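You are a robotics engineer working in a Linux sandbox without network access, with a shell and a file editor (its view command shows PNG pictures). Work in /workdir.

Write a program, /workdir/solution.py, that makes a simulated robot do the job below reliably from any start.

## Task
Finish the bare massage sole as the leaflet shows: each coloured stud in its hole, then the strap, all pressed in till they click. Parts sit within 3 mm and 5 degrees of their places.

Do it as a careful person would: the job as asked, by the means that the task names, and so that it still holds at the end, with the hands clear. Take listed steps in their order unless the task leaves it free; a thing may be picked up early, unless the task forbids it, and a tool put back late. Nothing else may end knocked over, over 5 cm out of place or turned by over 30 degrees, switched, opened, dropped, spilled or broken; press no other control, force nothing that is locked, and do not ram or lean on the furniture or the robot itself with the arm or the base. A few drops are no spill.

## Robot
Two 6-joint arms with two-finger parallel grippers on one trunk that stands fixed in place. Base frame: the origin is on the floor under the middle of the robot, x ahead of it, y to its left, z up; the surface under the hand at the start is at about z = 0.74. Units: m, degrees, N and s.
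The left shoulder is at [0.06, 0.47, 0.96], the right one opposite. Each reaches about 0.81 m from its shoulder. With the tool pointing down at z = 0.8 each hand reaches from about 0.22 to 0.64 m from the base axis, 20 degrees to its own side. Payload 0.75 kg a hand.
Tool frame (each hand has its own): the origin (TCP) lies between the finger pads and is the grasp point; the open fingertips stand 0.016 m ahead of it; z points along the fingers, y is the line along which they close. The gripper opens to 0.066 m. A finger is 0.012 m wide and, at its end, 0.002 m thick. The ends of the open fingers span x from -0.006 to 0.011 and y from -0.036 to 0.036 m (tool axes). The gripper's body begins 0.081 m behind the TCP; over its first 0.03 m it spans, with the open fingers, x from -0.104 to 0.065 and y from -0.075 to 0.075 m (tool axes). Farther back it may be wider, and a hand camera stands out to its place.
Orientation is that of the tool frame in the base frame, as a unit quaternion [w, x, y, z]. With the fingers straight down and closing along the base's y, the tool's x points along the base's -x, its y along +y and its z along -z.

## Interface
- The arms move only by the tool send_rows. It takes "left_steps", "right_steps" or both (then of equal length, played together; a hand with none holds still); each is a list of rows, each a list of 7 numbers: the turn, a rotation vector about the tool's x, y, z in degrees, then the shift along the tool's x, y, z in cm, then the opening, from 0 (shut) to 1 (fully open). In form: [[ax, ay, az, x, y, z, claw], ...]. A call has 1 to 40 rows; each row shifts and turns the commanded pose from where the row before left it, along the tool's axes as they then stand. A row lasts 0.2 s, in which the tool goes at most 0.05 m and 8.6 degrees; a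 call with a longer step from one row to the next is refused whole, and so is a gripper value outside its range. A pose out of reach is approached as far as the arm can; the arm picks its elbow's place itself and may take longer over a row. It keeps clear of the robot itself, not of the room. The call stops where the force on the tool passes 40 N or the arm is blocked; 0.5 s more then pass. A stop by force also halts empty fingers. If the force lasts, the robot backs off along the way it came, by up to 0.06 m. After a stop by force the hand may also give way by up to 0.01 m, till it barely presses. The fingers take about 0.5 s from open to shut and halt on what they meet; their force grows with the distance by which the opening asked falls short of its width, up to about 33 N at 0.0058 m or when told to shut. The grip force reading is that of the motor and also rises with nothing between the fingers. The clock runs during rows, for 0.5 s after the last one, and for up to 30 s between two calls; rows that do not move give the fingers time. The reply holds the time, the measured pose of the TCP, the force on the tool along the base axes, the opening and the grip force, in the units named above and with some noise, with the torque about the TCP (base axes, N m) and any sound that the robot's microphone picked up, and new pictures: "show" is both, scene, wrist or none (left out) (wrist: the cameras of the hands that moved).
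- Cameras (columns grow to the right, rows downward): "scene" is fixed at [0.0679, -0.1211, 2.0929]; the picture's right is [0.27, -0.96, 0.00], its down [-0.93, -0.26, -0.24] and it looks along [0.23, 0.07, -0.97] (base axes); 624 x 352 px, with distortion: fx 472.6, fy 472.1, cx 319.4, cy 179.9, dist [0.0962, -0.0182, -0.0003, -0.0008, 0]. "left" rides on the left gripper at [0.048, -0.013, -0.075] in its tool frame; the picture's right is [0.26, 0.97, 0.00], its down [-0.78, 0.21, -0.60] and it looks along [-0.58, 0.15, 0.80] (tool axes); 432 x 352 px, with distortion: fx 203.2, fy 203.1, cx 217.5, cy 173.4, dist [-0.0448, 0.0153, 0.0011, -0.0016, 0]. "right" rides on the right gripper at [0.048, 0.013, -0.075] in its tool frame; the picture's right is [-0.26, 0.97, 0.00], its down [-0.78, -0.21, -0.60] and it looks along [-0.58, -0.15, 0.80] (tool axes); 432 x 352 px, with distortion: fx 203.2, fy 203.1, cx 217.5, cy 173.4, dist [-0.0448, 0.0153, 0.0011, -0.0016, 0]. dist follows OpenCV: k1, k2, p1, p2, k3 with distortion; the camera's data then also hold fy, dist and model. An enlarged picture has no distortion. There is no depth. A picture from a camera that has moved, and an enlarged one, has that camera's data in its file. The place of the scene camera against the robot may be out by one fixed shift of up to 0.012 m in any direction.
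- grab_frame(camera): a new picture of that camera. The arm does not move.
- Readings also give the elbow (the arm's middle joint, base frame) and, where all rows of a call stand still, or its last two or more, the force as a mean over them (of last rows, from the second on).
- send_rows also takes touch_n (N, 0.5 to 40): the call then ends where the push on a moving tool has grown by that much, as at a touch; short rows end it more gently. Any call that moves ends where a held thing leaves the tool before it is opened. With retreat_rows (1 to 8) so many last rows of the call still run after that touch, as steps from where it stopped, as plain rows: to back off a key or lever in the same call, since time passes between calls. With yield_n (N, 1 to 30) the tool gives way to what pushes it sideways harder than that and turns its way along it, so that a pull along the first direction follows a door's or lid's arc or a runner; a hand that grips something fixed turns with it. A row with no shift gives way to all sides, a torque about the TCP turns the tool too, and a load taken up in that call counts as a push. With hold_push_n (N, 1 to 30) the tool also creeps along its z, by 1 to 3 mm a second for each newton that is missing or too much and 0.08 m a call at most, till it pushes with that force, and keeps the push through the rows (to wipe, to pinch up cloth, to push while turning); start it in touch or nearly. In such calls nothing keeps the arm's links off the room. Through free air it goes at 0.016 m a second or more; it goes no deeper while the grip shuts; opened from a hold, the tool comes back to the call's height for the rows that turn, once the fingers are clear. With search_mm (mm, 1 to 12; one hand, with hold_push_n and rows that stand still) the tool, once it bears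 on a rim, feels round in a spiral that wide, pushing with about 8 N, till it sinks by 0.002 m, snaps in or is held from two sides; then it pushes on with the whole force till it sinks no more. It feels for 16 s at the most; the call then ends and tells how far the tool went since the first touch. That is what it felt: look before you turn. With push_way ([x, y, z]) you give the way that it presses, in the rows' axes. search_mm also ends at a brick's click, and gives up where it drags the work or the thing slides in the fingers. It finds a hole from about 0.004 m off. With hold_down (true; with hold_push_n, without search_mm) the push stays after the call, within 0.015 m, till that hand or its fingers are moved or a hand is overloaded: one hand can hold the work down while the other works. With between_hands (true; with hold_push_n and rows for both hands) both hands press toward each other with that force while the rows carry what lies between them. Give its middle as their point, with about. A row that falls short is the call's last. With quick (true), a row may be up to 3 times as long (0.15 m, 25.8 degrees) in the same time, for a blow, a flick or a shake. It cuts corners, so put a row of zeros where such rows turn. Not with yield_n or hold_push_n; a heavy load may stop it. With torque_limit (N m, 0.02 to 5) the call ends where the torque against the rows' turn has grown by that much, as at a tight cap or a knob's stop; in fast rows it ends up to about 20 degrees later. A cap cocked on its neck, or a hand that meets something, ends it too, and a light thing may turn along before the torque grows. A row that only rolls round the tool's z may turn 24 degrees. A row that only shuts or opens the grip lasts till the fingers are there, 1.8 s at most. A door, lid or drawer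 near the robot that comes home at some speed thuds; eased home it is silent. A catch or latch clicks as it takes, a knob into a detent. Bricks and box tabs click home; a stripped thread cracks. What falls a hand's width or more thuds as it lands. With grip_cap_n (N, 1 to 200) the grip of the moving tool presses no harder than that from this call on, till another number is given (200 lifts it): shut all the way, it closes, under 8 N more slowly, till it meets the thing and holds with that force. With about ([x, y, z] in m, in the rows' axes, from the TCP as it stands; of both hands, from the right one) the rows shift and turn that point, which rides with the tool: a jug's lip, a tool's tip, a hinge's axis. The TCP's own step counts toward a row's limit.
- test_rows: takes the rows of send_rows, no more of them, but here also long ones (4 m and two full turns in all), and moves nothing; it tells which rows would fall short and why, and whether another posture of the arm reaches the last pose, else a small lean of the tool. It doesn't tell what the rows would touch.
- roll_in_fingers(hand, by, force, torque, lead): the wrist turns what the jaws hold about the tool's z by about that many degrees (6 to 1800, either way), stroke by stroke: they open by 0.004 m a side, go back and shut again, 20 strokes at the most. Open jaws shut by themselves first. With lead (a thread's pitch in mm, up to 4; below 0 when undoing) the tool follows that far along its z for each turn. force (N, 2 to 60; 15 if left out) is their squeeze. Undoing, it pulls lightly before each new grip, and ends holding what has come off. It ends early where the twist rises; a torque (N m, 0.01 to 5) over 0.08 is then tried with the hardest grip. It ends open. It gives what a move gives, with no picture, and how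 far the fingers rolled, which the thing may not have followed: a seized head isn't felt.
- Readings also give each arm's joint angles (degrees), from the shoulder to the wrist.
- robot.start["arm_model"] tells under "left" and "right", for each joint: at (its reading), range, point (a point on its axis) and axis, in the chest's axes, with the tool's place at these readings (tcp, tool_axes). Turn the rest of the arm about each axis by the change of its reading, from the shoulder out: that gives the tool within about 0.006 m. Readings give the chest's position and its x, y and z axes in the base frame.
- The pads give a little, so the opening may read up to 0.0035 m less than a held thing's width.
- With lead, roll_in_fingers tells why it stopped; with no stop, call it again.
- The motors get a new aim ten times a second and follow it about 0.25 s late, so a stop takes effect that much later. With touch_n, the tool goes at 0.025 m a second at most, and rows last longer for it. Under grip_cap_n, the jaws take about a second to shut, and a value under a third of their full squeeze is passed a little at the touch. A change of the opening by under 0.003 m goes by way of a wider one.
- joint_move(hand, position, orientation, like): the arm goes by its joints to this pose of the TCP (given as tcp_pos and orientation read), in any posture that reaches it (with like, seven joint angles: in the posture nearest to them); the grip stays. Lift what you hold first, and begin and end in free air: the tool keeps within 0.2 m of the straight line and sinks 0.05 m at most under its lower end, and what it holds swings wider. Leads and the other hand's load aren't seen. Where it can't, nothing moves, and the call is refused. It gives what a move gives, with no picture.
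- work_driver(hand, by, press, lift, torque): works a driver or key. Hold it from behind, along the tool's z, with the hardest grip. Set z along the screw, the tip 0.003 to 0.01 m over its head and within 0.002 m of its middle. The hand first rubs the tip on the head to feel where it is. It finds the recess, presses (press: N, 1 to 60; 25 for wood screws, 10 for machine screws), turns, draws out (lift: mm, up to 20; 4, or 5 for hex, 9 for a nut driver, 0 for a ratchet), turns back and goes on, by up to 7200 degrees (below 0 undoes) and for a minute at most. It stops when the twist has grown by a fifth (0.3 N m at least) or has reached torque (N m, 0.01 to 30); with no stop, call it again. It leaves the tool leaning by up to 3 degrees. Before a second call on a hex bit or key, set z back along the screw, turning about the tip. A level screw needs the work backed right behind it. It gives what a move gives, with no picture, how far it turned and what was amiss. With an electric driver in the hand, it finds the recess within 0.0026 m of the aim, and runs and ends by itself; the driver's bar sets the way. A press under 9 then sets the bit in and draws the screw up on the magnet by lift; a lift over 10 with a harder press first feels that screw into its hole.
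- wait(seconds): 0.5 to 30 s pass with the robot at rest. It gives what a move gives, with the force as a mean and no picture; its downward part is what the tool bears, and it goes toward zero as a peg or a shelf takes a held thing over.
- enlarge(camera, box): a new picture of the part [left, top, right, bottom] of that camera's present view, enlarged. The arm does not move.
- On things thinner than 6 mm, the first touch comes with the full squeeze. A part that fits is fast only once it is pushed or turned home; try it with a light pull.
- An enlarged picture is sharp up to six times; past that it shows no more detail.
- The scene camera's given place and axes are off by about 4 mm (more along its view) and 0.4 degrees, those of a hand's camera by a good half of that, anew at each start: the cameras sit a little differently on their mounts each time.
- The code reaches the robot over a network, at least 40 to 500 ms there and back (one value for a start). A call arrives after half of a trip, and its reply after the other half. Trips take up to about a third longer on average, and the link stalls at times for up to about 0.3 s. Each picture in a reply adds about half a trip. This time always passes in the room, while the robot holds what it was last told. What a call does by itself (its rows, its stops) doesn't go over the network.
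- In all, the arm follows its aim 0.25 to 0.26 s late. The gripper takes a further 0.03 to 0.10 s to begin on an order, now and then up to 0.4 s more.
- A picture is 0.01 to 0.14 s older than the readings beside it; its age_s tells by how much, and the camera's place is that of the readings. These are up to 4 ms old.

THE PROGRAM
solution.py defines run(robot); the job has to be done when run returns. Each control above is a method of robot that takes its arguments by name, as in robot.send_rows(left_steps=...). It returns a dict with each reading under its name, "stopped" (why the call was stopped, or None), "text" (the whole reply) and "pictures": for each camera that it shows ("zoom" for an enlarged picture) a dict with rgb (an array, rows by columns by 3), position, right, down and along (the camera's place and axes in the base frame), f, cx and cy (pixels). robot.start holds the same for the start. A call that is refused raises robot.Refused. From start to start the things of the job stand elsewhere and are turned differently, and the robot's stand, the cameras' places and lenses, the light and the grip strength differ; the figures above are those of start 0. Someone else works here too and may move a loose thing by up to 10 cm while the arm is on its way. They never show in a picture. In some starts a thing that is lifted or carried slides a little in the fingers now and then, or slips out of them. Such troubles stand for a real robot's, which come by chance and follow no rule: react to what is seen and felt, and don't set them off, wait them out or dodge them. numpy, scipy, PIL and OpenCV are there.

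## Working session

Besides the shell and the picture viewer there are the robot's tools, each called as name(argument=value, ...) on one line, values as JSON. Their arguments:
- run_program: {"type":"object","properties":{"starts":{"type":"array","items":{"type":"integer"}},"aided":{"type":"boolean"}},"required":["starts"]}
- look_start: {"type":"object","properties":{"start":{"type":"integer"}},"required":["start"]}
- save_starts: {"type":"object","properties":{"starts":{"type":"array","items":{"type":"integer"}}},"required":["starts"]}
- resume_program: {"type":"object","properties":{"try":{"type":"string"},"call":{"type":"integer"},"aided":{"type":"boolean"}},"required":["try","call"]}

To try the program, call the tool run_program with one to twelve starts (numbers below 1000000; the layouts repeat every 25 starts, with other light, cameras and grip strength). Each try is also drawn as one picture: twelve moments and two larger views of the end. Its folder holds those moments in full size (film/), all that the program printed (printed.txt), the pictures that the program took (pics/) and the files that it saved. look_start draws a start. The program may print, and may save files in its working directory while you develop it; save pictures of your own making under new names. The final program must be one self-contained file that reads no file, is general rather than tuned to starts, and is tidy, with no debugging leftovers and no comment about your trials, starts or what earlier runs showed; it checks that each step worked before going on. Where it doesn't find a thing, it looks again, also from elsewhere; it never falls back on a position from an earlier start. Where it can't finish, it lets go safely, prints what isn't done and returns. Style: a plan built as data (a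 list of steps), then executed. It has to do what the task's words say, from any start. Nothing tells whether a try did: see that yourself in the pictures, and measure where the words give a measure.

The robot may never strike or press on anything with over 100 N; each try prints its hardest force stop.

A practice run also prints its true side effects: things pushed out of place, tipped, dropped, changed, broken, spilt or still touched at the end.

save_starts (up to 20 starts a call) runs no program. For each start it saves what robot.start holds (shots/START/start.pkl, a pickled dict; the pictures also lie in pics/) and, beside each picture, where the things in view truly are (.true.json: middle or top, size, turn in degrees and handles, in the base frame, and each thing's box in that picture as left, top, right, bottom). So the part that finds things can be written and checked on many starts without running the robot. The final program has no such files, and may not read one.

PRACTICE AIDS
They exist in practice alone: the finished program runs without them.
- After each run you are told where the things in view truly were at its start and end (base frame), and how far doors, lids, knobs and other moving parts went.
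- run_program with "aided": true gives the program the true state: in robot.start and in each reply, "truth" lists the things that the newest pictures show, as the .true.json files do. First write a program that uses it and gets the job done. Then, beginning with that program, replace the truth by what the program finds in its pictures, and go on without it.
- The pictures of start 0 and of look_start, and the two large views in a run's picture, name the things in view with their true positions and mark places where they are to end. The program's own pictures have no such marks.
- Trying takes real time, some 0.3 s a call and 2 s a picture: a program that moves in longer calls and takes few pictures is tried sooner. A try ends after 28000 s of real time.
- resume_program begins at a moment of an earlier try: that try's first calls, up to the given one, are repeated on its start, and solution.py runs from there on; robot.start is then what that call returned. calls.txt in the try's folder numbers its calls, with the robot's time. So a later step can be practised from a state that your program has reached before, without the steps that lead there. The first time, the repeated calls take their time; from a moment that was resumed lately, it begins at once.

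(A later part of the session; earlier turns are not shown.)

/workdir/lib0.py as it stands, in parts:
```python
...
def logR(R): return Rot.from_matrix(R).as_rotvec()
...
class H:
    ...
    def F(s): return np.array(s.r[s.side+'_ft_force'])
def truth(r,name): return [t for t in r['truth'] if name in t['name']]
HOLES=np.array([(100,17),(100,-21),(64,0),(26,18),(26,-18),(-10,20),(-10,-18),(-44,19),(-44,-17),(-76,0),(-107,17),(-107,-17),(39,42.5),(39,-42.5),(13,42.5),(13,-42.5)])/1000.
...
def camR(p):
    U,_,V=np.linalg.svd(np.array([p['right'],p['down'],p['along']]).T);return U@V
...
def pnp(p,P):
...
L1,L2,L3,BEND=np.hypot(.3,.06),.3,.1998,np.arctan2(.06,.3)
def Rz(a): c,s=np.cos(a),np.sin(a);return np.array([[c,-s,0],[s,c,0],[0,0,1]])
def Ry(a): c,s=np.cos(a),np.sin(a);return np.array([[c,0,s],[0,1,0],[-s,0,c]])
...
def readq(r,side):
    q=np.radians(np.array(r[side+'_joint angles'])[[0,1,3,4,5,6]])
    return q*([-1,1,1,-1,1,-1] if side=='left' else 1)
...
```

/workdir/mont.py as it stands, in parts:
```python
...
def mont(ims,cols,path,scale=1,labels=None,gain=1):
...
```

```bash
cd /workdir
cat > a6.py <<'E'
from lib0 import *
import lib0
def blobs(p):
    im=cv2.GaussianBlur(p['rgb'].astype('f4').sum(2),(0,0),.6);k=int(p['f']/9)|1
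    bg=cv2.medianBlur((im/3).astype('u1'),k*2+1)*3.
    m=(im<.7*bg)
    n,l,st,ce=cv2.connectedComponentsWithStats(m.astype('u1'))
    h,w=m.shape
    return np.array([ce[i] for i in range(1,n) if 5<st[i][4]<200 and st[i][4]>.5*st[i][2]*st[i][3] and st[i][0]>0 and st[i][1]>0 and st[i][0]+st[i][2]<w and st[i][1]+st[i][3]<h])
lib0.blobs=blobs
def frames(q,sh):
    A=Rz(q[0]);U=A@Ry(q[1]+BEND);F=A@Ry(q[1]+q[2]);G=F@Rz(q[3]);W=G@Ry(q[4]);R=W@Rz(q[5])
    e=sh+L1*U[:,2];w=e+L2*F[:,2];t=w+L3*R[:,2]
    return [(np.eye(3),sh),(A,sh),(U,sh),(F,e),(G,w),(W,w),(R,t)]
D={}
for st in (24,5):
    s,o=pickle.load(open(f'runs/008_start{st}/e2.pkl','rb'));t0=truth(s,'sole')[0]
    RK=np.array([(.474-.046*i,-.016+.046*j,.754) for i in range(4) for j in range(3)])
    for k,(sd,r) in enumerate(o['cal']):
        p=r['pictures'][sd];P=np.c_[HOLES+t0['centre'][:2],np.full(16,.764)]
        if sd=='right' and st==24 and k>=18:continue
        try:b=pnp(p,P if sd=='right' else RK)
        except Exception as e:b=None
        if not b or b[3]<9 or b[4]>.3:continue
        dR=b[2]@camR(p).T;t=np.array(r[sd+'_tcp_pos']);tcp=b[1]+dR@(t-p['position'])
        if np.linalg.norm(tcp-t)>.025:continue
        D.setdefault((st,sd),[]).append((readq(r,sd),tcp-t,logR(dR)))
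pickle.dump(D,open('cal.pkl','wb'))
for key,d in D.items():
    sh=np.array([.06,.47 if key[1]=='left' else -.47,.96]);A=[];y=[]
    for q,dp,dr in d:
        Fr=frames(q,sh);t=Fr[-1][1];cols={}
        for i,(R,o) in enumerate(Fr):
            for a in range(3):
                cols[f'r{i}{"xyz"[a]}']=np.r_[np.cross(R[:,a],t-o)*17.45,R[:,a]*3];cols[f't{i}{"xyz"[a]}']=np.r_[R[:,a],0,0,0]
        for i,a in ((2,1),(3,1),(4,2),(5,1)):
            R,o=Fr[i];tq=sum(m*np.cross(c-o,[0,0,-1])@R[:,a] for m,c,j in ((.8,(Fr[2][1]+Fr[3][1]*2)/3,2),(.75,(Fr[3][1]+Fr[4][1])/2,3),(.8,Fr[4][1]*.55+t*.45,5)) if j>=i)
            cols[f'g{i}']=cols[f'r{i}{"xyz"[a]}']*tq
        A.append(cols);y.append(np.r_[dp*1000,np.degrees(dr)*3])
    y=np.array(y);print(key,len(d),'raw',y.mean(0),y.std(0))
    jo='r1z r2y r3y r4z r5y r6z t0x t0y t0z t6x t6y t6z r6x r6y'.split()
    for names in (jo,jo+'g2 g3 g4 g5'.split(),jo+'g2 g3 g4 g5 t2z t3z'.split(),list(cols)):
        M=np.vstack([np.array([c[n] for n in names]).T for c in A]);x=np.linalg.solve(M.T@M+.01*np.eye(len(names)),M.T@y.ravel())
        print('  res',(y.ravel()-M@x).reshape(-1,6).std(0),' '.join(f'{n}={v:.1f}' for n,v in zip(names,x)) if len(names)==18 else '')
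E
python3 a6.py
```

```text
(24, 'right') 5 raw [ 0.19  6.35 -3.95  6.44  0.24  5.06] [3.15 3.89 0.86 0.37 0.99 1.74]
  res [1.6  1.56 0.96 0.59 0.62 1.3 ] 
  res [1.56 1.26 0.69 0.76 0.76 1.26] r1z=-1.1 r2y=1.7 r3y=-2.2 r4z=0.6 r5y=-3.0 r6z=-0.8 t0x=1.7 t0y=-4.6 t0z=4.9 t6x=-6.3 t6y=9.5 t6z=-10.9 r6x=0.8 r6y=-0.3 g2=-1.7 g3=6.7 g4=-1.1 g5=-2.5
  res [1.56 1.21 0.6  0.75 0.77 1.25] 
  res [0.6  0.27 0.36 0.41 0.43 0.82] 
(24, 'left') 40 raw [ 7.58 12.58  3.26  3.6  13.36 11.27] [2.09 3.08 2.13 2.8  1.98 2.91]
  res [0.68 0.93 0.66 0.6  0.51 0.23] 
  res [0.73 0.89 0.63 0.56 0.5  0.25] r1z=1.4 r2y=-0.1 r3y=0.6 r4z=-2.9 r5y=4.4 r6z=-2.1 t0x=11.6 t0y=0.4 t0z=-1.1 t6x=-0.7 t6y=0.4 t6z=-2.3 r6x=-0.0 r6y=-0.2 g2=0.1 g3=-3.4 g4=2.0 g5=-5.0
  res [0.73 0.89 0.62 0.57 0.49 0.25] 
  res [0.52 0.79 0.55 0.49 0.49 0.25] 
(5, 'left') 39 raw [ -4.12  -1.93   3.37  -0.87  -3.74 -15.56] [2.75 4.54 0.95 2.53 2.79 1.24]
  res [0.32 0.37 0.55 0.42 0.33 0.17] 
  res [0.31 0.37 0.55 0.42 0.32 0.17] r1z=0.0 r2y=0.1 r3y=-0.1 r4z=0.1 r5y=-1.0 r6z=5.4 t0x=-3.2 t0y=-1.3 t0z=0.4 t6x=4.4 t6y=-2.6 t6z=-4.4 r6x=-0.2 r6y=-0.2 g2=-0.1 g3=0.7 g4=-0.8 g5=-1.7
  res [0.31 0.37 0.55 0.42 0.33 0.17] 
  res [0.27 0.37 0.3  0.4  0.33 0.18] 
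```

```bash
cd /workdir && ls && cat lib0.py
```

```text
a1.py
a2.py
a3.py
a4.py
a5.py
a6.py
cal.pkl
e1.py
e2.py
e3.py
e4.py
e5.py
lib0.py
log.txt
m1.py
mont.py
pics
runs
shots
solution.py
start0
tab.py
v
import numpy as np, pickle, cv2, time
from scipy.spatial.transform import Rotation as Rot
np.set_printoptions(suppress=True,precision=2,linewidth=200)
def rv(v): return Rot.from_rotvec(v).as_matrix()
def logR(R): return Rot.from_matrix(R).as_rotvec()
def quatR(q): return Rot.from_quat([q[1],q[2],q[3],q[0]]).as_matrix()
def toolR(yaw,lean,roll=0):
    return rv([0,0,np.radians(yaw)])@rv([0,-np.radians(lean),0])@np.diag([-1.,1,-1])@rv([0,0,np.radians(roll)])
def fk(m,q,chest):
    R=np.eye(3);t=np.zeros(3)
    for a,p,d in zip(m['axis'],m['point'],np.radians(np.array(q)-m['at'])):
        a=np.array(a);n=np.linalg.norm(a)
        if n<.5: continue
        Q=rv(a/n*d);p=np.array(p)
        t=t+R@(p-Q@p);R=R@Q
    return R@m['tcp']+t+chest, R@np.array(m['tool_axes']).T
def proj(p,X):
    d=np.array(X)-p['position']; z=d@p['along']
    return np.stack([p['cx']+p['f']*(d@p['right'])/z, p['cy']+p.get('fy',p['f'])*(d@p['down'])/z],-1)
class H:
    def __init__(s,robot,side):
        s.robot,s.side=robot,side; s.r=robot.start
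        s.p=np.array(s.r[side+'_tcp_pos']);s.R=quatR(s.r[side+'_orientation']);s.claw=min(1,s.r[side+'_width']/.066)
        s.sh=np.array([.06,.47 if side=='left' else -.47,.96])
    def pos(s): return np.array(s.r[s.side+'_tcp_pos'])
    def rot(s): return quatR(s.r[s.side+'_orientation'])
    def az(s,p): return np.degrees(np.arctan2(p[1]-s.sh[1],p[0]-s.sh[0]))
    def go(s,p=None,R=None,claw=None,step=.03,hold=0,**kw):
        p=s.p if p is None else np.array(p,float);R=s.R if R is None else R
        if claw is not None: s.claw=claw
        w=logR(s.R.T@R);n=int(max(1,np.ceil(np.linalg.norm(p-s.p)/step),np.ceil(np.degrees(np.linalg.norm(w))/7)))
        rows=[];Q=s.R
        for i in range(n):
            rows.append([*map(float,np.degrees(w/n)),*map(float,Q.T@(p-s.p)/n*100),float(s.claw)]);Q=Q@rv(w/n)
        rows+=[[0]*6+[float(s.claw)]]*hold
        s.r=s.robot.send_rows(**{s.side+'_steps':rows},**kw);s.p,s.R=p,R
        if s.r['stopped']: print('STOP',s.r['stopped'])
        return s.r
    def err(s): return np.r_[(s.pos()-s.p)*1000,np.degrees(logR(s.rot()@s.R.T))]
    def F(s): return np.array(s.r[s.side+'_ft_force'])
def truth(r,name): return [t for t in r['truth'] if name in t['name']]
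HOLES=np.array([(100,17),(100,-21),(64,0),(26,18),(26,-18),(-10,20),(-10,-18),(-44,19),(-44,-17),(-76,0),(-107,17),(-107,-17),(39,42.5),(39,-42.5),(13,42.5),(13,-42.5)])/1000.
def Kd(p): return np.array([[p['f'],0,p['cx']],[0,p.get('fy',p['f']),p['cy']],[0,0,1]]),np.array(p.get('dist',np.zeros(5)),float)
def camR(p):
    U,_,V=np.linalg.svd(np.array([p['right'],p['down'],p['along']]).T);return U@V
def blobs(p):
    im=cv2.GaussianBlur(p['rgb'].astype('f4'),(0,0),.7);k=int(p['f']/7)|1
    bg=cv2.morphologyEx(im,cv2.MORPH_CLOSE,np.ones((k,k)))
    m=(im[:,:,0]<.65*bg[:,:,0])&(bg[:,:,0]>1.3*bg[:,:,2])
    n,l,st,ce=cv2.connectedComponentsWithStats(m.astype('u1'))
    h,w=m.shape
    return np.array([ce[i] for i in range(1,n) if st[i][4]>5 and st[i][4]>.5*st[i][2]*st[i][3] and st[i][0]>0 and st[i][1]>0 and st[i][0]+st[i][2]<w and st[i][1]+st[i][3]<h])
def pnp(p,P):
    K,d=Kd(p);b=blobs(p);R=camR(p)
    n=cv2.undistortPoints(b[:,None],K,d)[:,0];ray=np.c_[n,np.ones(len(n))]@R.T
    g=(p['position']+ray*((.764-p['position'][2])/ray[:,2])[:,None])[:,:2]
    best=None
    for gi in g:
        for Pi in P:
            D=np.linalg.norm((g-gi+Pi[:2])[:,None]-P[None,:,:2],axis=2)
            j=D.argmin(0);ok=D.min(0)<.009
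            if ok.sum()<5: continue
            r=logR(R.T);t=-R.T@(p['position']+np.r_[Pi[:2]-gi,0])
            for it in range(3):
                _,r,t=cv2.solvePnP(P[ok],b[j[ok]],K,d,r.reshape(3,1).copy(),t.reshape(3,1).copy(),True)
                uv=cv2.projectPoints(P,r,t,K,d)[0][:,0];D=np.linalg.norm(b[:,None]-uv[None],axis=2);j=D.argmin(0);e=D.min(0);ok=e<p['f']/100
                if ok.sum()<5:break
            else:
                sc=ok.sum()-np.sqrt((e[ok]**2).mean())
                if best is None or sc>best[0]: Rc=rv(r.ravel()).T;best=(sc,-Rc@t.ravel(),Rc,ok.sum(),np.sqrt((e[ok]**2).mean()))
    return best
L1,L2,L3,BEND=np.hypot(.3,.06),.3,.1998,np.arctan2(.06,.3)
def Rz(a): c,s=np.cos(a),np.sin(a);return np.array([[c,-s,0],[s,c,0],[0,0,1]])
def Ry(a): c,s=np.cos(a),np.sin(a);return np.array([[c,0,s],[0,1,0],[-s,0,c]])
def cfk(q,sh):
    A=Rz(q[0]);F=A@Ry(q[1]+q[2]);R=F@Rz(q[3])@Ry(q[4])@Rz(q[5])
    return sh+L1*(A@Ry(q[1]+BEND))[:,2]+L2*F[:,2]+L3*R[:,2],R
def cik(p,R,sh):
    w=p-L3*R[:,2]-sh;d=np.linalg.norm(w);q0=np.arctan2(w[1],w[0])
    a=np.arctan2(np.hypot(*w[:2]),w[2]);u=a-np.arccos((L1**2+d*d-L2**2)/(2*L1*d));f=a+np.arccos((L2**2+d*d-L1**2)/(2*L2*d))
    M=(Rz(q0)@Ry(f)).T@R
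    return np.array([q0,u-BEND,f-u+BEND,np.arctan2(M[1,2],M[0,2]),np.arccos(M[2,2]),np.arctan2(M[2,1],-M[2,0])])
def readq(r,side):
    q=np.radians(np.array(r[side+'_joint angles'])[[0,1,3,4,5,6]])
    return q*([-1,1,1,-1,1,-1] if side=='left' else 1)
LOG=open('log.txt','w')
def log(*a): print(*a,file=LOG,flush=True)
def goq(s,q,claw=None,hold=0,**kw):
    q0=cik(s.p,s.R,s.sh);n=1
    if claw is not None:s.claw=claw
    while True:
        P=[(s.p,s.R)]+[cfk(q0+(q-q0)*(i+1)/n,s.sh) for i in range(n)]
        rows=np.array([[*np.degrees(logR(a[1].T@b[1])),*(a[1].T@(b[0]-a[0])*100),s.claw] for a,b in zip(P,P[1:])])
        if np.linalg.norm(rows[:,:3],axis=1).max()<8 and np.linalg.norm(rows[:,3:6],axis=1).max()<3.5:break
        n+=1
    s.r=s.robot.send_rows(**{s.side+'_steps':rows.tolist()+[[0]*6+[s.claw]]*hold},**kw);s.p,s.R=P[-1]
    x=[l for l in s.r['text'].split('\n') if not l.startswith(('left_','right_','chest','time_s','left joints','right joints'))]
    if x: log('TEXT',x)
    return s.r
H.goq=goq
H.gop=lambda s,p,R,**kw: goq(s,cik(np.array(p,float),R,s.sh),**kw)
def jac(q,sh):
    p,R=cfk(q,sh);J=np.zeros((6,6))
    for j in range(6):
        d=np.zeros(6);d[j]=1e-6;p2,R2=cfk(q+d,sh);J[:,j]=np.r_[p2-p,logR(R2@R.T)]/1e-6
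    return J
```

```bash
cd /workdir && cat e5.py && cat a6.py && cat tab.py && cat mont.py && python3 tab.py 24 2 4 5 10 15 16
```

```text
BAND=np.radians([.1,1.0,.35,.15,.2,.15])
def sag(q):
    p,_=cfk(q,np.zeros(3));r=np.hypot(*p[:2])
    return np.radians([0,.4+(r-.4)*3.2,-.2,0,.25,0])
def band(q):
    p,_=cfk(q,np.zeros(3));r=np.hypot(*p[:2]);b=BAND.copy();b[1]=np.radians(.9+(r-.4)*1.3);return b
def rowsof(Q,sh,claw):
    P=[cfk(q,sh) for q in Q]
    return np.array([[*np.degrees(logR(a[1].T@b[1])),*(a[1].T@(b[0]-a[0])*100),claw] for a,b in zip(P,P[1:])])
def mv(s,p,R,mode,**kw):
    m=cik(s.pos(),s.rot(),s.sh);t=cik(p,R,s.sh);d=t-m
    sg=np.clip(d/np.radians(.04),-1,1)
    c0=m-sag(m)+s.pre;c1=t-sag(t);pk=c1+band(t)*sg;n=1
    if mode=='plain': pk=c0+d
    while True:
        Q=[c0+(pk-c0)*i/n for i in range(n+1)];rows=rowsof(Q,s.sh,s.claw)
        if np.linalg.norm(rows[:,:3],axis=1).max()<8 and np.linalg.norm(rows[:,3:6],axis=1).max()<3:break
        n+=1
    if mode=='relax': Q+=[pk,pk,c1];s.pre=0*d
    else: Q+=[pk];s.pre=pk-c1
    s.r=s.robot.send_rows(**{s.side+'_steps':rowsof(Q,s.sh,s.claw).tolist()},**kw)
    e=cik(s.pos(),s.rot(),s.sh)-t
    return np.r_[Rz(t[0]).T@(s.pos()-p)*1000,np.degrees(d),np.degrees(e),np.degrees(t)]
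def run(robot):
    L,R=H(robot,'left'),H(robot,'right');R.pre=np.zeros(6)
    L.gop((.45,.6,1.0),toolR(20,0));out={}
    for mode in ('relax','keep','plain'):
        rng=np.random.default_rng(0);A=[]
        for k in range(14):
            a=rng.uniform(.7,1.1);r=rng.uniform(.38,.69);lean=max(rng.uniform(-10,20),(r-.56)*290)
            p=R.sh*(1,1,0)+(r*np.cos(a),r*np.sin(a),.85);Q=toolR(np.degrees(a)+rng.uniform(-60,60)*(r<.58),lean)
            E=[mv(R,p+(0,0,.06),Q,mode)];E.append(mv(R,p+(0,0,.03),Q,mode));p[:2]+=rng.uniform(-.003,.003,2)
            for h in (.012,.005,.002,0,0): E.append(mv(R,p+(0,0,h),Q,mode))
            R.r=robot.wait(seconds=2);E.append(np.r_[Rz(a).T@(R.pos()-p)*1000,np.zeros(18)])
            A.append(E)
        A=np.array(A);out[mode]=A
        log(mode);log(np.c_[A[:,:,:3].mean(0),A[:,:,:3].std(0),np.sqrt((A[:,:,9:15]**2).mean(0))])
    pickle.dump(out,open('e5.pkl','wb'))
from lib0 import *
import lib0
def blobs(p):
    im=cv2.GaussianBlur(p['rgb'].astype('f4').sum(2),(0,0),.6);k=int(p['f']/9)|1
    bg=cv2.medianBlur((im/3).astype('u1'),k*2+1)*3.
    m=(im<.7*bg)
    n,l,st,ce=cv2.connectedComponentsWithStats(m.astype('u1'))
    h,w=m.shape
    return np.array([ce[i] for i in range(1,n) if 5<st[i][4]<200 and st[i][4]>.5*st[i][2]*st[i][3] and st[i][0]>0 and st[i][1]>0 and st[i][0]+st[i][2]<w and st[i][1]+st[i][3]<h])
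lib0.blobs=blobs
def frames(q,sh):
    A=Rz(q[0]);U=A@Ry(q[1]+BEND);F=A@Ry(q[1]+q[2]);G=F@Rz(q[3]);W=G@Ry(q[4]);R=W@Rz(q[5])
    e=sh+L1*U[:,2];w=e+L2*F[:,2];t=w+L3*R[:,2]
    return [(np.eye(3),sh),(A,sh),(U,sh),(F,e),(G,w),(W,w),(R,t)]
D={}
for st in (24,5):
    s,o=pickle.load(open(f'runs/008_start{st}/e2.pkl','rb'));t0=truth(s,'sole')[0]
    RK=np.array([(.474-.046*i,-.016+.046*j,.754) for i in range(4) for j in range(3)])
    for k,(sd,r) in enumerate(o['cal']):
        p=r['pictures'][sd];P=np.c_[HOLES+t0['centre'][:2],np.full(16,.764)]
        if sd=='right' and st==24 and k>=18:continue
        try:b=pnp(p,P if sd=='right' else RK)
        except Exception as e:b=None
        if not b or b[3]<9 or b[4]>.3:continue
        dR=b[2]@camR(p).T;t=np.array(r[sd+'_tcp_pos']);tcp=b[1]+dR@(t-p['position'])
        if np.linalg.norm(tcp-t)>.025:continue
        D.setdefault((st,sd),[]).append((readq(r,sd),tcp-t,logR(dR)))
pickle.dump(D,open('cal.pkl','wb'))
for key,d in D.items():
    sh=np.array([.06,.47 if key[1]=='left' else -.47,.96]);A=[];y=[]
    for q,dp,dr in d:
        Fr=frames(q,sh);t=Fr[-1][1];cols={}
        for i,(R,o) in enumerate(Fr):
            for a in range(3):
                cols[f'r{i}{"xyz"[a]}']=np.r_[np.cross(R[:,a],t-o)*17.45,R[:,a]*3];cols[f't{i}{"xyz"[a]}']=np.r_[R[:,a],0,0,0]
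        for i,a in ((2,1),(3,1),(4,2),(5,1)):
            R,o=Fr[i];tq=sum(m*np.cross(c-o,[0,0,-1])@R[:,a] for m,c,j in ((.8,(Fr[2][1]+Fr[3][1]*2)/3,2),(.75,(Fr[3][1]+Fr[4][1])/2,3),(.8,Fr[4][1]*.55+t*.45,5)) if j>=i)
            cols[f'g{i}']=cols[f'r{i}{"xyz"[a]}']*tq
        A.append(cols);y.append(np.r_[dp*1000,np.degrees(dr)*3])
    y=np.array(y);print(key,len(d),'raw',y.mean(0),y.std(0))
    jo='r1z r2y r3y r4z r5y r6z t0x t0y t0z t6x t6y t6z r6x r6y'.split()
    for names in (jo,jo+'g2 g3 g4 g5'.split(),jo+'g2 g3 g4 g5 t2z t3z'.split(),list(cols)):
        M=np.vstack([np.array([c[n] for n in names]).T for c in A]);x=np.linalg.solve(M.T@M+.01*np.eye(len(names)),M.T@y.ravel())
        print('  res',(y.ravel()-M@x).reshape(-1,6).std(0),' '.join(f'{n}={v:.1f}' for n,v in zip(names,x)) if len(names)==18 else '')
import json,sys
for i in map(int,sys.argv[1:]):
    seen={}
    for c in ('scene','left','right'):
        for t in json.load(open(f'shots/{i}/pics/000_{c}.true.json'))['things']:
            seen[(t['name'],tuple(t['centre']))]=t
    s=[]
    for t in seen.values():
        n=t['name']
        if 'stud' in n:
            s.append(f"{n[0]}({t['centre'][0]*1000:.0f},{t['centre'][1]*1000:.0f}"+(f",z{t['centre'][2]*1000:.0f}" if abs(t['centre'][2]-.752)>.0006 else '')+(f",T{t['tilt']}" if t['tilt'] else '')+")")
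    o=[(t['name'][-5:],t['centre'],t['yaw'],t['tilt']) for t in seen.values() if 'sole' in t['name'] or 'strap' in t['name']]
    print(i,len(s),o);print('   ',' '.join(s))
import cv2,numpy as np
def mont(ims,cols,path,scale=1,labels=None,gain=1):
    ims=[cv2.resize(np.clip(i.astype(np.float32)*gain,0,255).astype(np.uint8),None,fx=scale,fy=scale,interpolation=cv2.INTER_AREA if scale<1 else cv2.INTER_CUBIC) for i in ims]
    ims=[np.dstack([i]*3) if i.ndim==2 else i for i in ims]
    h=max(i.shape[0] for i in ims);w=max(i.shape[1] for i in ims)
    rows=(len(ims)+cols-1)//cols
    M=np.zeros((rows*h,cols*w,3),np.uint8)
    for k,i in enumerate(ims):
        y,x=k//cols*h,k%cols*w
        M[y:y+i.shape[0],x:x+i.shape[1]]=i
        if labels: cv2.putText(M,str(labels[k]),(x+3,y+14),0,0.5,(255,255,0),1)
    cv2.imwrite(path,M[:,:,::-1])
24 12 [(' sole', [0.442, -0.144, 0.752], -90.0, 0), ('strap', [0.572, 0.017, 0.772], -87.0, 0)]
    r(275,-92) g(397,135) w(292,52) y(284,-38) r(281,146) g(455,135) y(277,1) r(505,142) g(590,-59) w(474,-16,z756) y(547,-60) y(430,-54)
2 12 [(' sole', [0.45, -0.042, 0.752], -93.0, 0), ('strap', [0.571, 0.14, 0.772], -93.0, 0)]
    r(279,254) g(322,235) w(368,244) y(434,212) r(567,63) g(510,93) y(273,-10) r(506,266) g(302,66) w(292,111) y(561,224) y(299,186)
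4 12 [(' sole', [0.46, -0.236, 0.752], -90.0, 0), ('strap', [0.581, -0.022, 0.772], -133.0, 0)]
    r(282,-3) g(565,-114) w(302,40) y(474,-24,z756) r(295,-194) g(286,-138) y(502,61) r(432,-154) g(352,-153) w(474,-116,z756) y(434,56) y(381,45)
5 12 [(' sole', [0.46, -0.145, 0.752], -90.0, 0), ('strap', [0.596, 0.0, 0.772], -91.0, 0)]
    r(342,-51) g(261,-141) w(279,97) y(513,-31) r(284,-57) g(344,136) y(655,136) r(547,188) g(287,-197) w(274,17) y(556,78) y(382,143)
10 12 [(' sole', [0.46, -0.136, 0.752], -90.0, 0), ('strap', [0.55, 0.085, 0.772], 99.0, 0)]
    r(303,115) g(327,156) w(382,77,z756) y(410,152) r(283,-100) g(536,-20) y(285,67) r(360,-54) g(441,110) w(282,7) y(522,165) y(577,-23)
15 12 [(' sole', [0.462, -0.047, 0.752], -91.0, 0), ('strap', [0.542, 0.097, 0.772], -81.0, 0)]
    r(326,49) g(484,212) w(349,240) y(606,191) r(497,302) g(612,74) y(270,144) r(277,35) g(551,229) w(278,234) y(379,50) y(467,45)
16 12 [(' sole', [0.51, -0.235, 0.752], -90.0, 0), ('strap', [0.623, -0.008, 0.772], 54.0, 0)]
    r(577,94) g(537,25) w(346,-106) y(412,-152) r(346,39) g(341,-152) y(584,-87) r(324,-47) g(496,40) w(425,39) y(329,-237) y(640,-98)
```

View /workdir/start0/pics/000_scene.png

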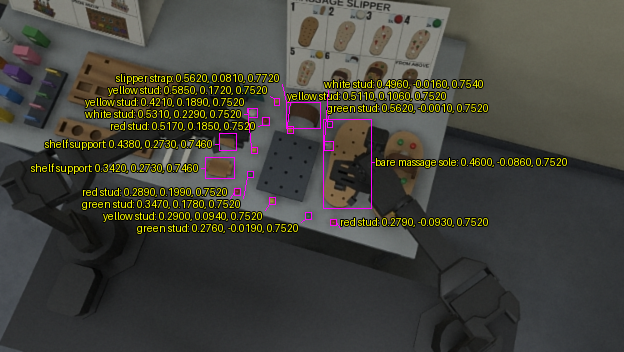

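```bash
cd /workdir && python3 tab.py 0 1 3 6 7 8 9 11 12 13 14 17 18 19 20 21 22 23; ls v | head -80; ls runs | head -80
```

```text
0 12 [(' sole', [0.46, -0.086, 0.752], -90.0, 0), ('strap', [0.562, 0.081, 0.772], -89.0, 0)]
    r(517,185) g(347,178) w(531,229) y(290,94) r(289,199) g(562,-1) y(511,106) r(279,-93) g(276,-19) w(496,-16,z754,T112) y(421,189) y(585,172)
1 12 [(' sole', [0.462, -0.147, 0.752], -92.0, 0), ('strap', [0.567, -0.017, 0.772], -88.0, 0)]
    r(280,30) g(281,-85) w(270,80,T166) y(474,76,z756) r(592,125) g(332,-93,z749,T90) y(462,-53) r(534,22,T160) g(297,-19) w(533,179) y(334,140) y(435,134)
3 12 [(' sole', [0.454, -0.092, 0.752], 91.0, 0), ('strap', [0.56, 0.125, 0.772], -152.0, 0)]
    r(339,-26,T161) g(305,196) w(505,212) y(297,114) r(383,33,z756) g(421,196) y(369,184) r(302,73) g(278,-65) w(474,34,z756) y(257,20,z749,T90) y(567,43)
6 12 [(' sole', [0.46, -0.136, 0.752], -90.0, 0), ('strap', [0.553, 0.05, 0.772], -50.0, 0)]
    r(374,156,z749,T90) g(283,87) w(293,-59) y(288,156) r(414,175,T160) g(352,147) y(275,41) r(560,-43) g(273,-19,T161) w(532,171) y(280,-146) y(619,154)
7 12 [(' sole', [0.481, -0.138, 0.752], -89.0, 0), ('strap', [0.584, 0.063, 0.772], -102.0, 0)]
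    r(381,143) g(277,-49) w(304,-99) y(287,1) r(321,-55) g(540,139) y(570,-54) r(280,149) g(506,143) w(635,165) y(285,112) y(401,-74,T160)
8 12 [(' sole', [0.51, -0.182, 0.752], -90.0, 0), ('strap', [0.626, 0.018, 0.772], -167.0, 0)]
    r(321,-86) g(458,101) w(315,45,T166) y(307,81) r(336,-30) g(335,-163) y(576,89) r(576,-63) g(525,83) w(633,-69) y(344,101) y(388,101)
9 12 [(' sole', [0.465, -0.243, 0.752], -89.0, 0), ('strap', [0.575, -0.059, 0.772], -104.0, 0)]
    r(271,-61) g(515,-159) w(433,48) y(468,-173,T160) r(269,-159) g(561,-150) y(332,9) r(502,44) g(340,52) w(274,-227) y(273,-100) y(570,29)
11 12 [(' sole', [0.42, -0.037, 0.752], -91.0, 0), ('strap', [0.584, 0.116, 0.772], -88.0, 0)]
    r(524,245) g(508,161) w(269,164) y(368,50) r(503,294) g(569,224) y(509,80) r(426,29,T153) g(287,245) w(373,244,T166) y(527,113) y(280,56)
12 12 [(' sole', [0.46, -0.186, 0.752], -90.0, 0), ('strap', [0.549, -0.016, 0.772], 52.0, 0)]
    r(525,126) g(265,-160) w(550,-99) y(463,68) r(298,82) g(364,89) y(270,-23,T160) r(358,-101) g(585,79) w(410,68) y(275,-116) y(536,80)
13 12 [(' sole', [0.46, -0.136, 0.752], -90.0, 0), ('strap', [0.568, 0.059, 0.772], 96.0, 0)]
    r(314,153) g(565,-46) w(501,189) y(419,134) r(604,-26) g(286,-95) y(278,112) r(471,133,T160) g(356,134) w(429,-51,z750,T47) y(524,-39) y(276,-3)
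14 12 [(' sole', [0.487, -0.091, 0.752], -89.0, 0), ('strap', [0.58, 0.097, 0.772], -87.0, 0)]
    r(538,66,T161) g(418,-2) w(293,-55) y(302,77) r(470,-30,T160) g(286,157) y(365,197) r(302,-101) g(460,203) w(599,20) y(541,209) y(469,162)
17 12 [(' sole', [0.556, -0.183, 0.752], -89.0, 0), ('strap', [0.658, 0.026, 0.772], -106.0, 0)]
    r(351,48) g(572,-48) w(570,123) y(625,-61) r(327,98) g(327,-5) y(393,65) r(387,-19,z756) g(577,64) w(480,62,z750,T47) y(344,-126) y(434,91)
18 12 [(' sole', [0.532, -0.095, 0.752], -90.0, 0), ('strap', [0.62, 0.032, 0.772], 170.0, 0)]
    r(529,165) g(437,202) w(386,126,z756) y(325,187) r(350,-119) g(654,137) y(568,193) r(486,180) g(394,-49,z749,T90) w(593,131) y(478,125,z756) y(324,84,T160)
19 12 [(' sole', [0.421, -0.093, 0.752], -88.0, 0), ('strap', [0.56, 0.141, 0.772], 103.0, 0)]
    r(407,198) g(518,229) w(316,200) y(474,126,z756) r(560,-4) g(510,44) y(278,70) r(474,34,z756) g(354,-24,T160) w(263,127) y(607,9) y(275,16)
20 12 [(' sole', [0.476, -0.036, 0.752], -90.0, 0), ('strap', [0.588, 0.152, 0.772], -85.0, 0)]
    r(275,166) g(346,49) w(538,66,T166) y(296,-39) r(470,254) g(332,230) y(526,192) r(474,130,z756) g(283,27) w(516,258) y(415,49) y(428,246)
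21 12 [(' sole', [0.513, -0.201, 0.752], -90.0, 0), ('strap', [0.623, -0.053, 0.772], -109.0, 0)]
    r(411,-101) g(332,-189) w(422,91) y(560,27) r(629,38) g(574,143) y(376,91) r(474,105) g(588,-64,T160) w(337,-15) y(331,-127) y(332,66)
22 12 [(' sole', [0.494, -0.241, 0.752], -89.0, 0), ('strap', [0.63, -0.077, 0.772], 144.0, 0)]
    r(600,3) g(437,11) w(319,37) y(335,-57) r(413,-177,T160) g(458,-149) y(320,-9,T160) r(444,51) g(506,34) w(599,64) y(529,-172,T140) y(337,-115)
23 12 [(' sole', [0.501, -0.19, 0.752], -88.0, 0), ('strap', [0.633, 0.011, 0.772], -77.0, 0)]
    r(331,109) g(551,128) w(347,-30) y(645,-72) r(371,73) g(491,64) y(332,16) r(560,3) g(421,103) w(503,-101,z750,T47) y(342,-79) y(328,-234)
a.png
sc0.png
sc12.png
sc16.png
sc4.png
sc8.png
002_start1
004_start1
005_start0
005_start10
005_start11
005_start12
005_start2
005_start3
005_start4
005_start5
005_start6
005_start7
005_start8
005_start9
006_start10
006_start13
007_start24
007_start5
007_start6
008_start24
008_start5
009_start24
009_start5
010_start24
011_start24
012_start24
013_start24
014_start24
```

```bash
cd /workdir && cat e3.py && python3 -c "
import pickle
from mont import mont
s,o=pickle.load(open('runs/009_start24/e3.pkl','rb'))
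print(o.keys())
for k in o: print(k,len(o[k]),type(o[k][0]))
"
```

```text
def run(robot):
    L,R=H(robot,'left'),H(robot,'right')
    out={'geo':[],'fr':[],'fing':[]}
    L.gop((.38,.05,.95),toolR(L.az((.38,.05)),40))
    for yaw,claw in ((-62,1),(28,1),(118,1),(28,0),(118,0)):
        r=R.gop((.5,-.17,.87),toolR(yaw,0),claw=claw,hold=3,show='both')
        p=r['pictures']['left'] if 'left' in r['pictures'] else robot.grab_frame(camera='left')['pictures']['left']
        u,v=proj(p,R.pos()-.085*R.rot()[:,2])
        z=robot.enlarge(camera='left',box=[max(0,int(u-100)),max(0,int(v-82)),min(432,int(u+100)),min(352,int(v+82))])
        out['geo'].append((r,z))
    L.gop((.45,.6,1.0),toolR(20,0))
    for claw in (0,.3,.6,1):
        r=R.gop((.45,-.13,.85),toolR(40,0),claw=claw,hold=4,show='wrist')
        out['fing'].append((r,robot.enlarge(camera='right',box=[126,70,306,217])))
    rng=np.random.default_rng(0)
    for c,lean in (((.36,-.2,.9),0),((.5,-.1,.88),10),((.56,0,.88),35)):
        c=np.array(c);R.gop(c,toolR(R.az(c),lean));q0=cik(R.p,R.R,R.sh);q=q0.copy()
        for k in range(60):
            ph=2*np.pi*k/np.array([22,30,26,20,24,18])
            q=q0+np.radians([.5,1.4,1.8,.6,.6,.6])*np.sin(ph)
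            r=R.goq(q);r.pop('truth');out['fr'].append((q,r))
        for k in range(20):
            q=q0+np.radians(3)*rng.uniform(-1,1,6)
            r=R.goq(q);r.pop('truth');out['fr'].append((q,r))
    pickle.dump((robot.start,out),open('e3.pkl','wb'))
dict_keys(['geo', 'fr', 'fing'])
geo 5 <class 'tuple'>
fr 240 <class 'tuple'>
fing 4 <class 'tuple'>
```

```bash
cd /workdir && python3 -c "
import pickle
from mont import mont
s,o=pickle.load(open('runs/009_start24/e3.pkl','rb'))
mont([z['pictures']['zoom']['rgb'] for r,z in o['geo']]+[o['fing'][1][0]['pictures']['right']['rgb']]+[z['pictures']['zoom']['rgb'] for r,z in o['fing'][:3]],3,'v/a.png',gain=1.8)
"
```

```text
(no output)
```

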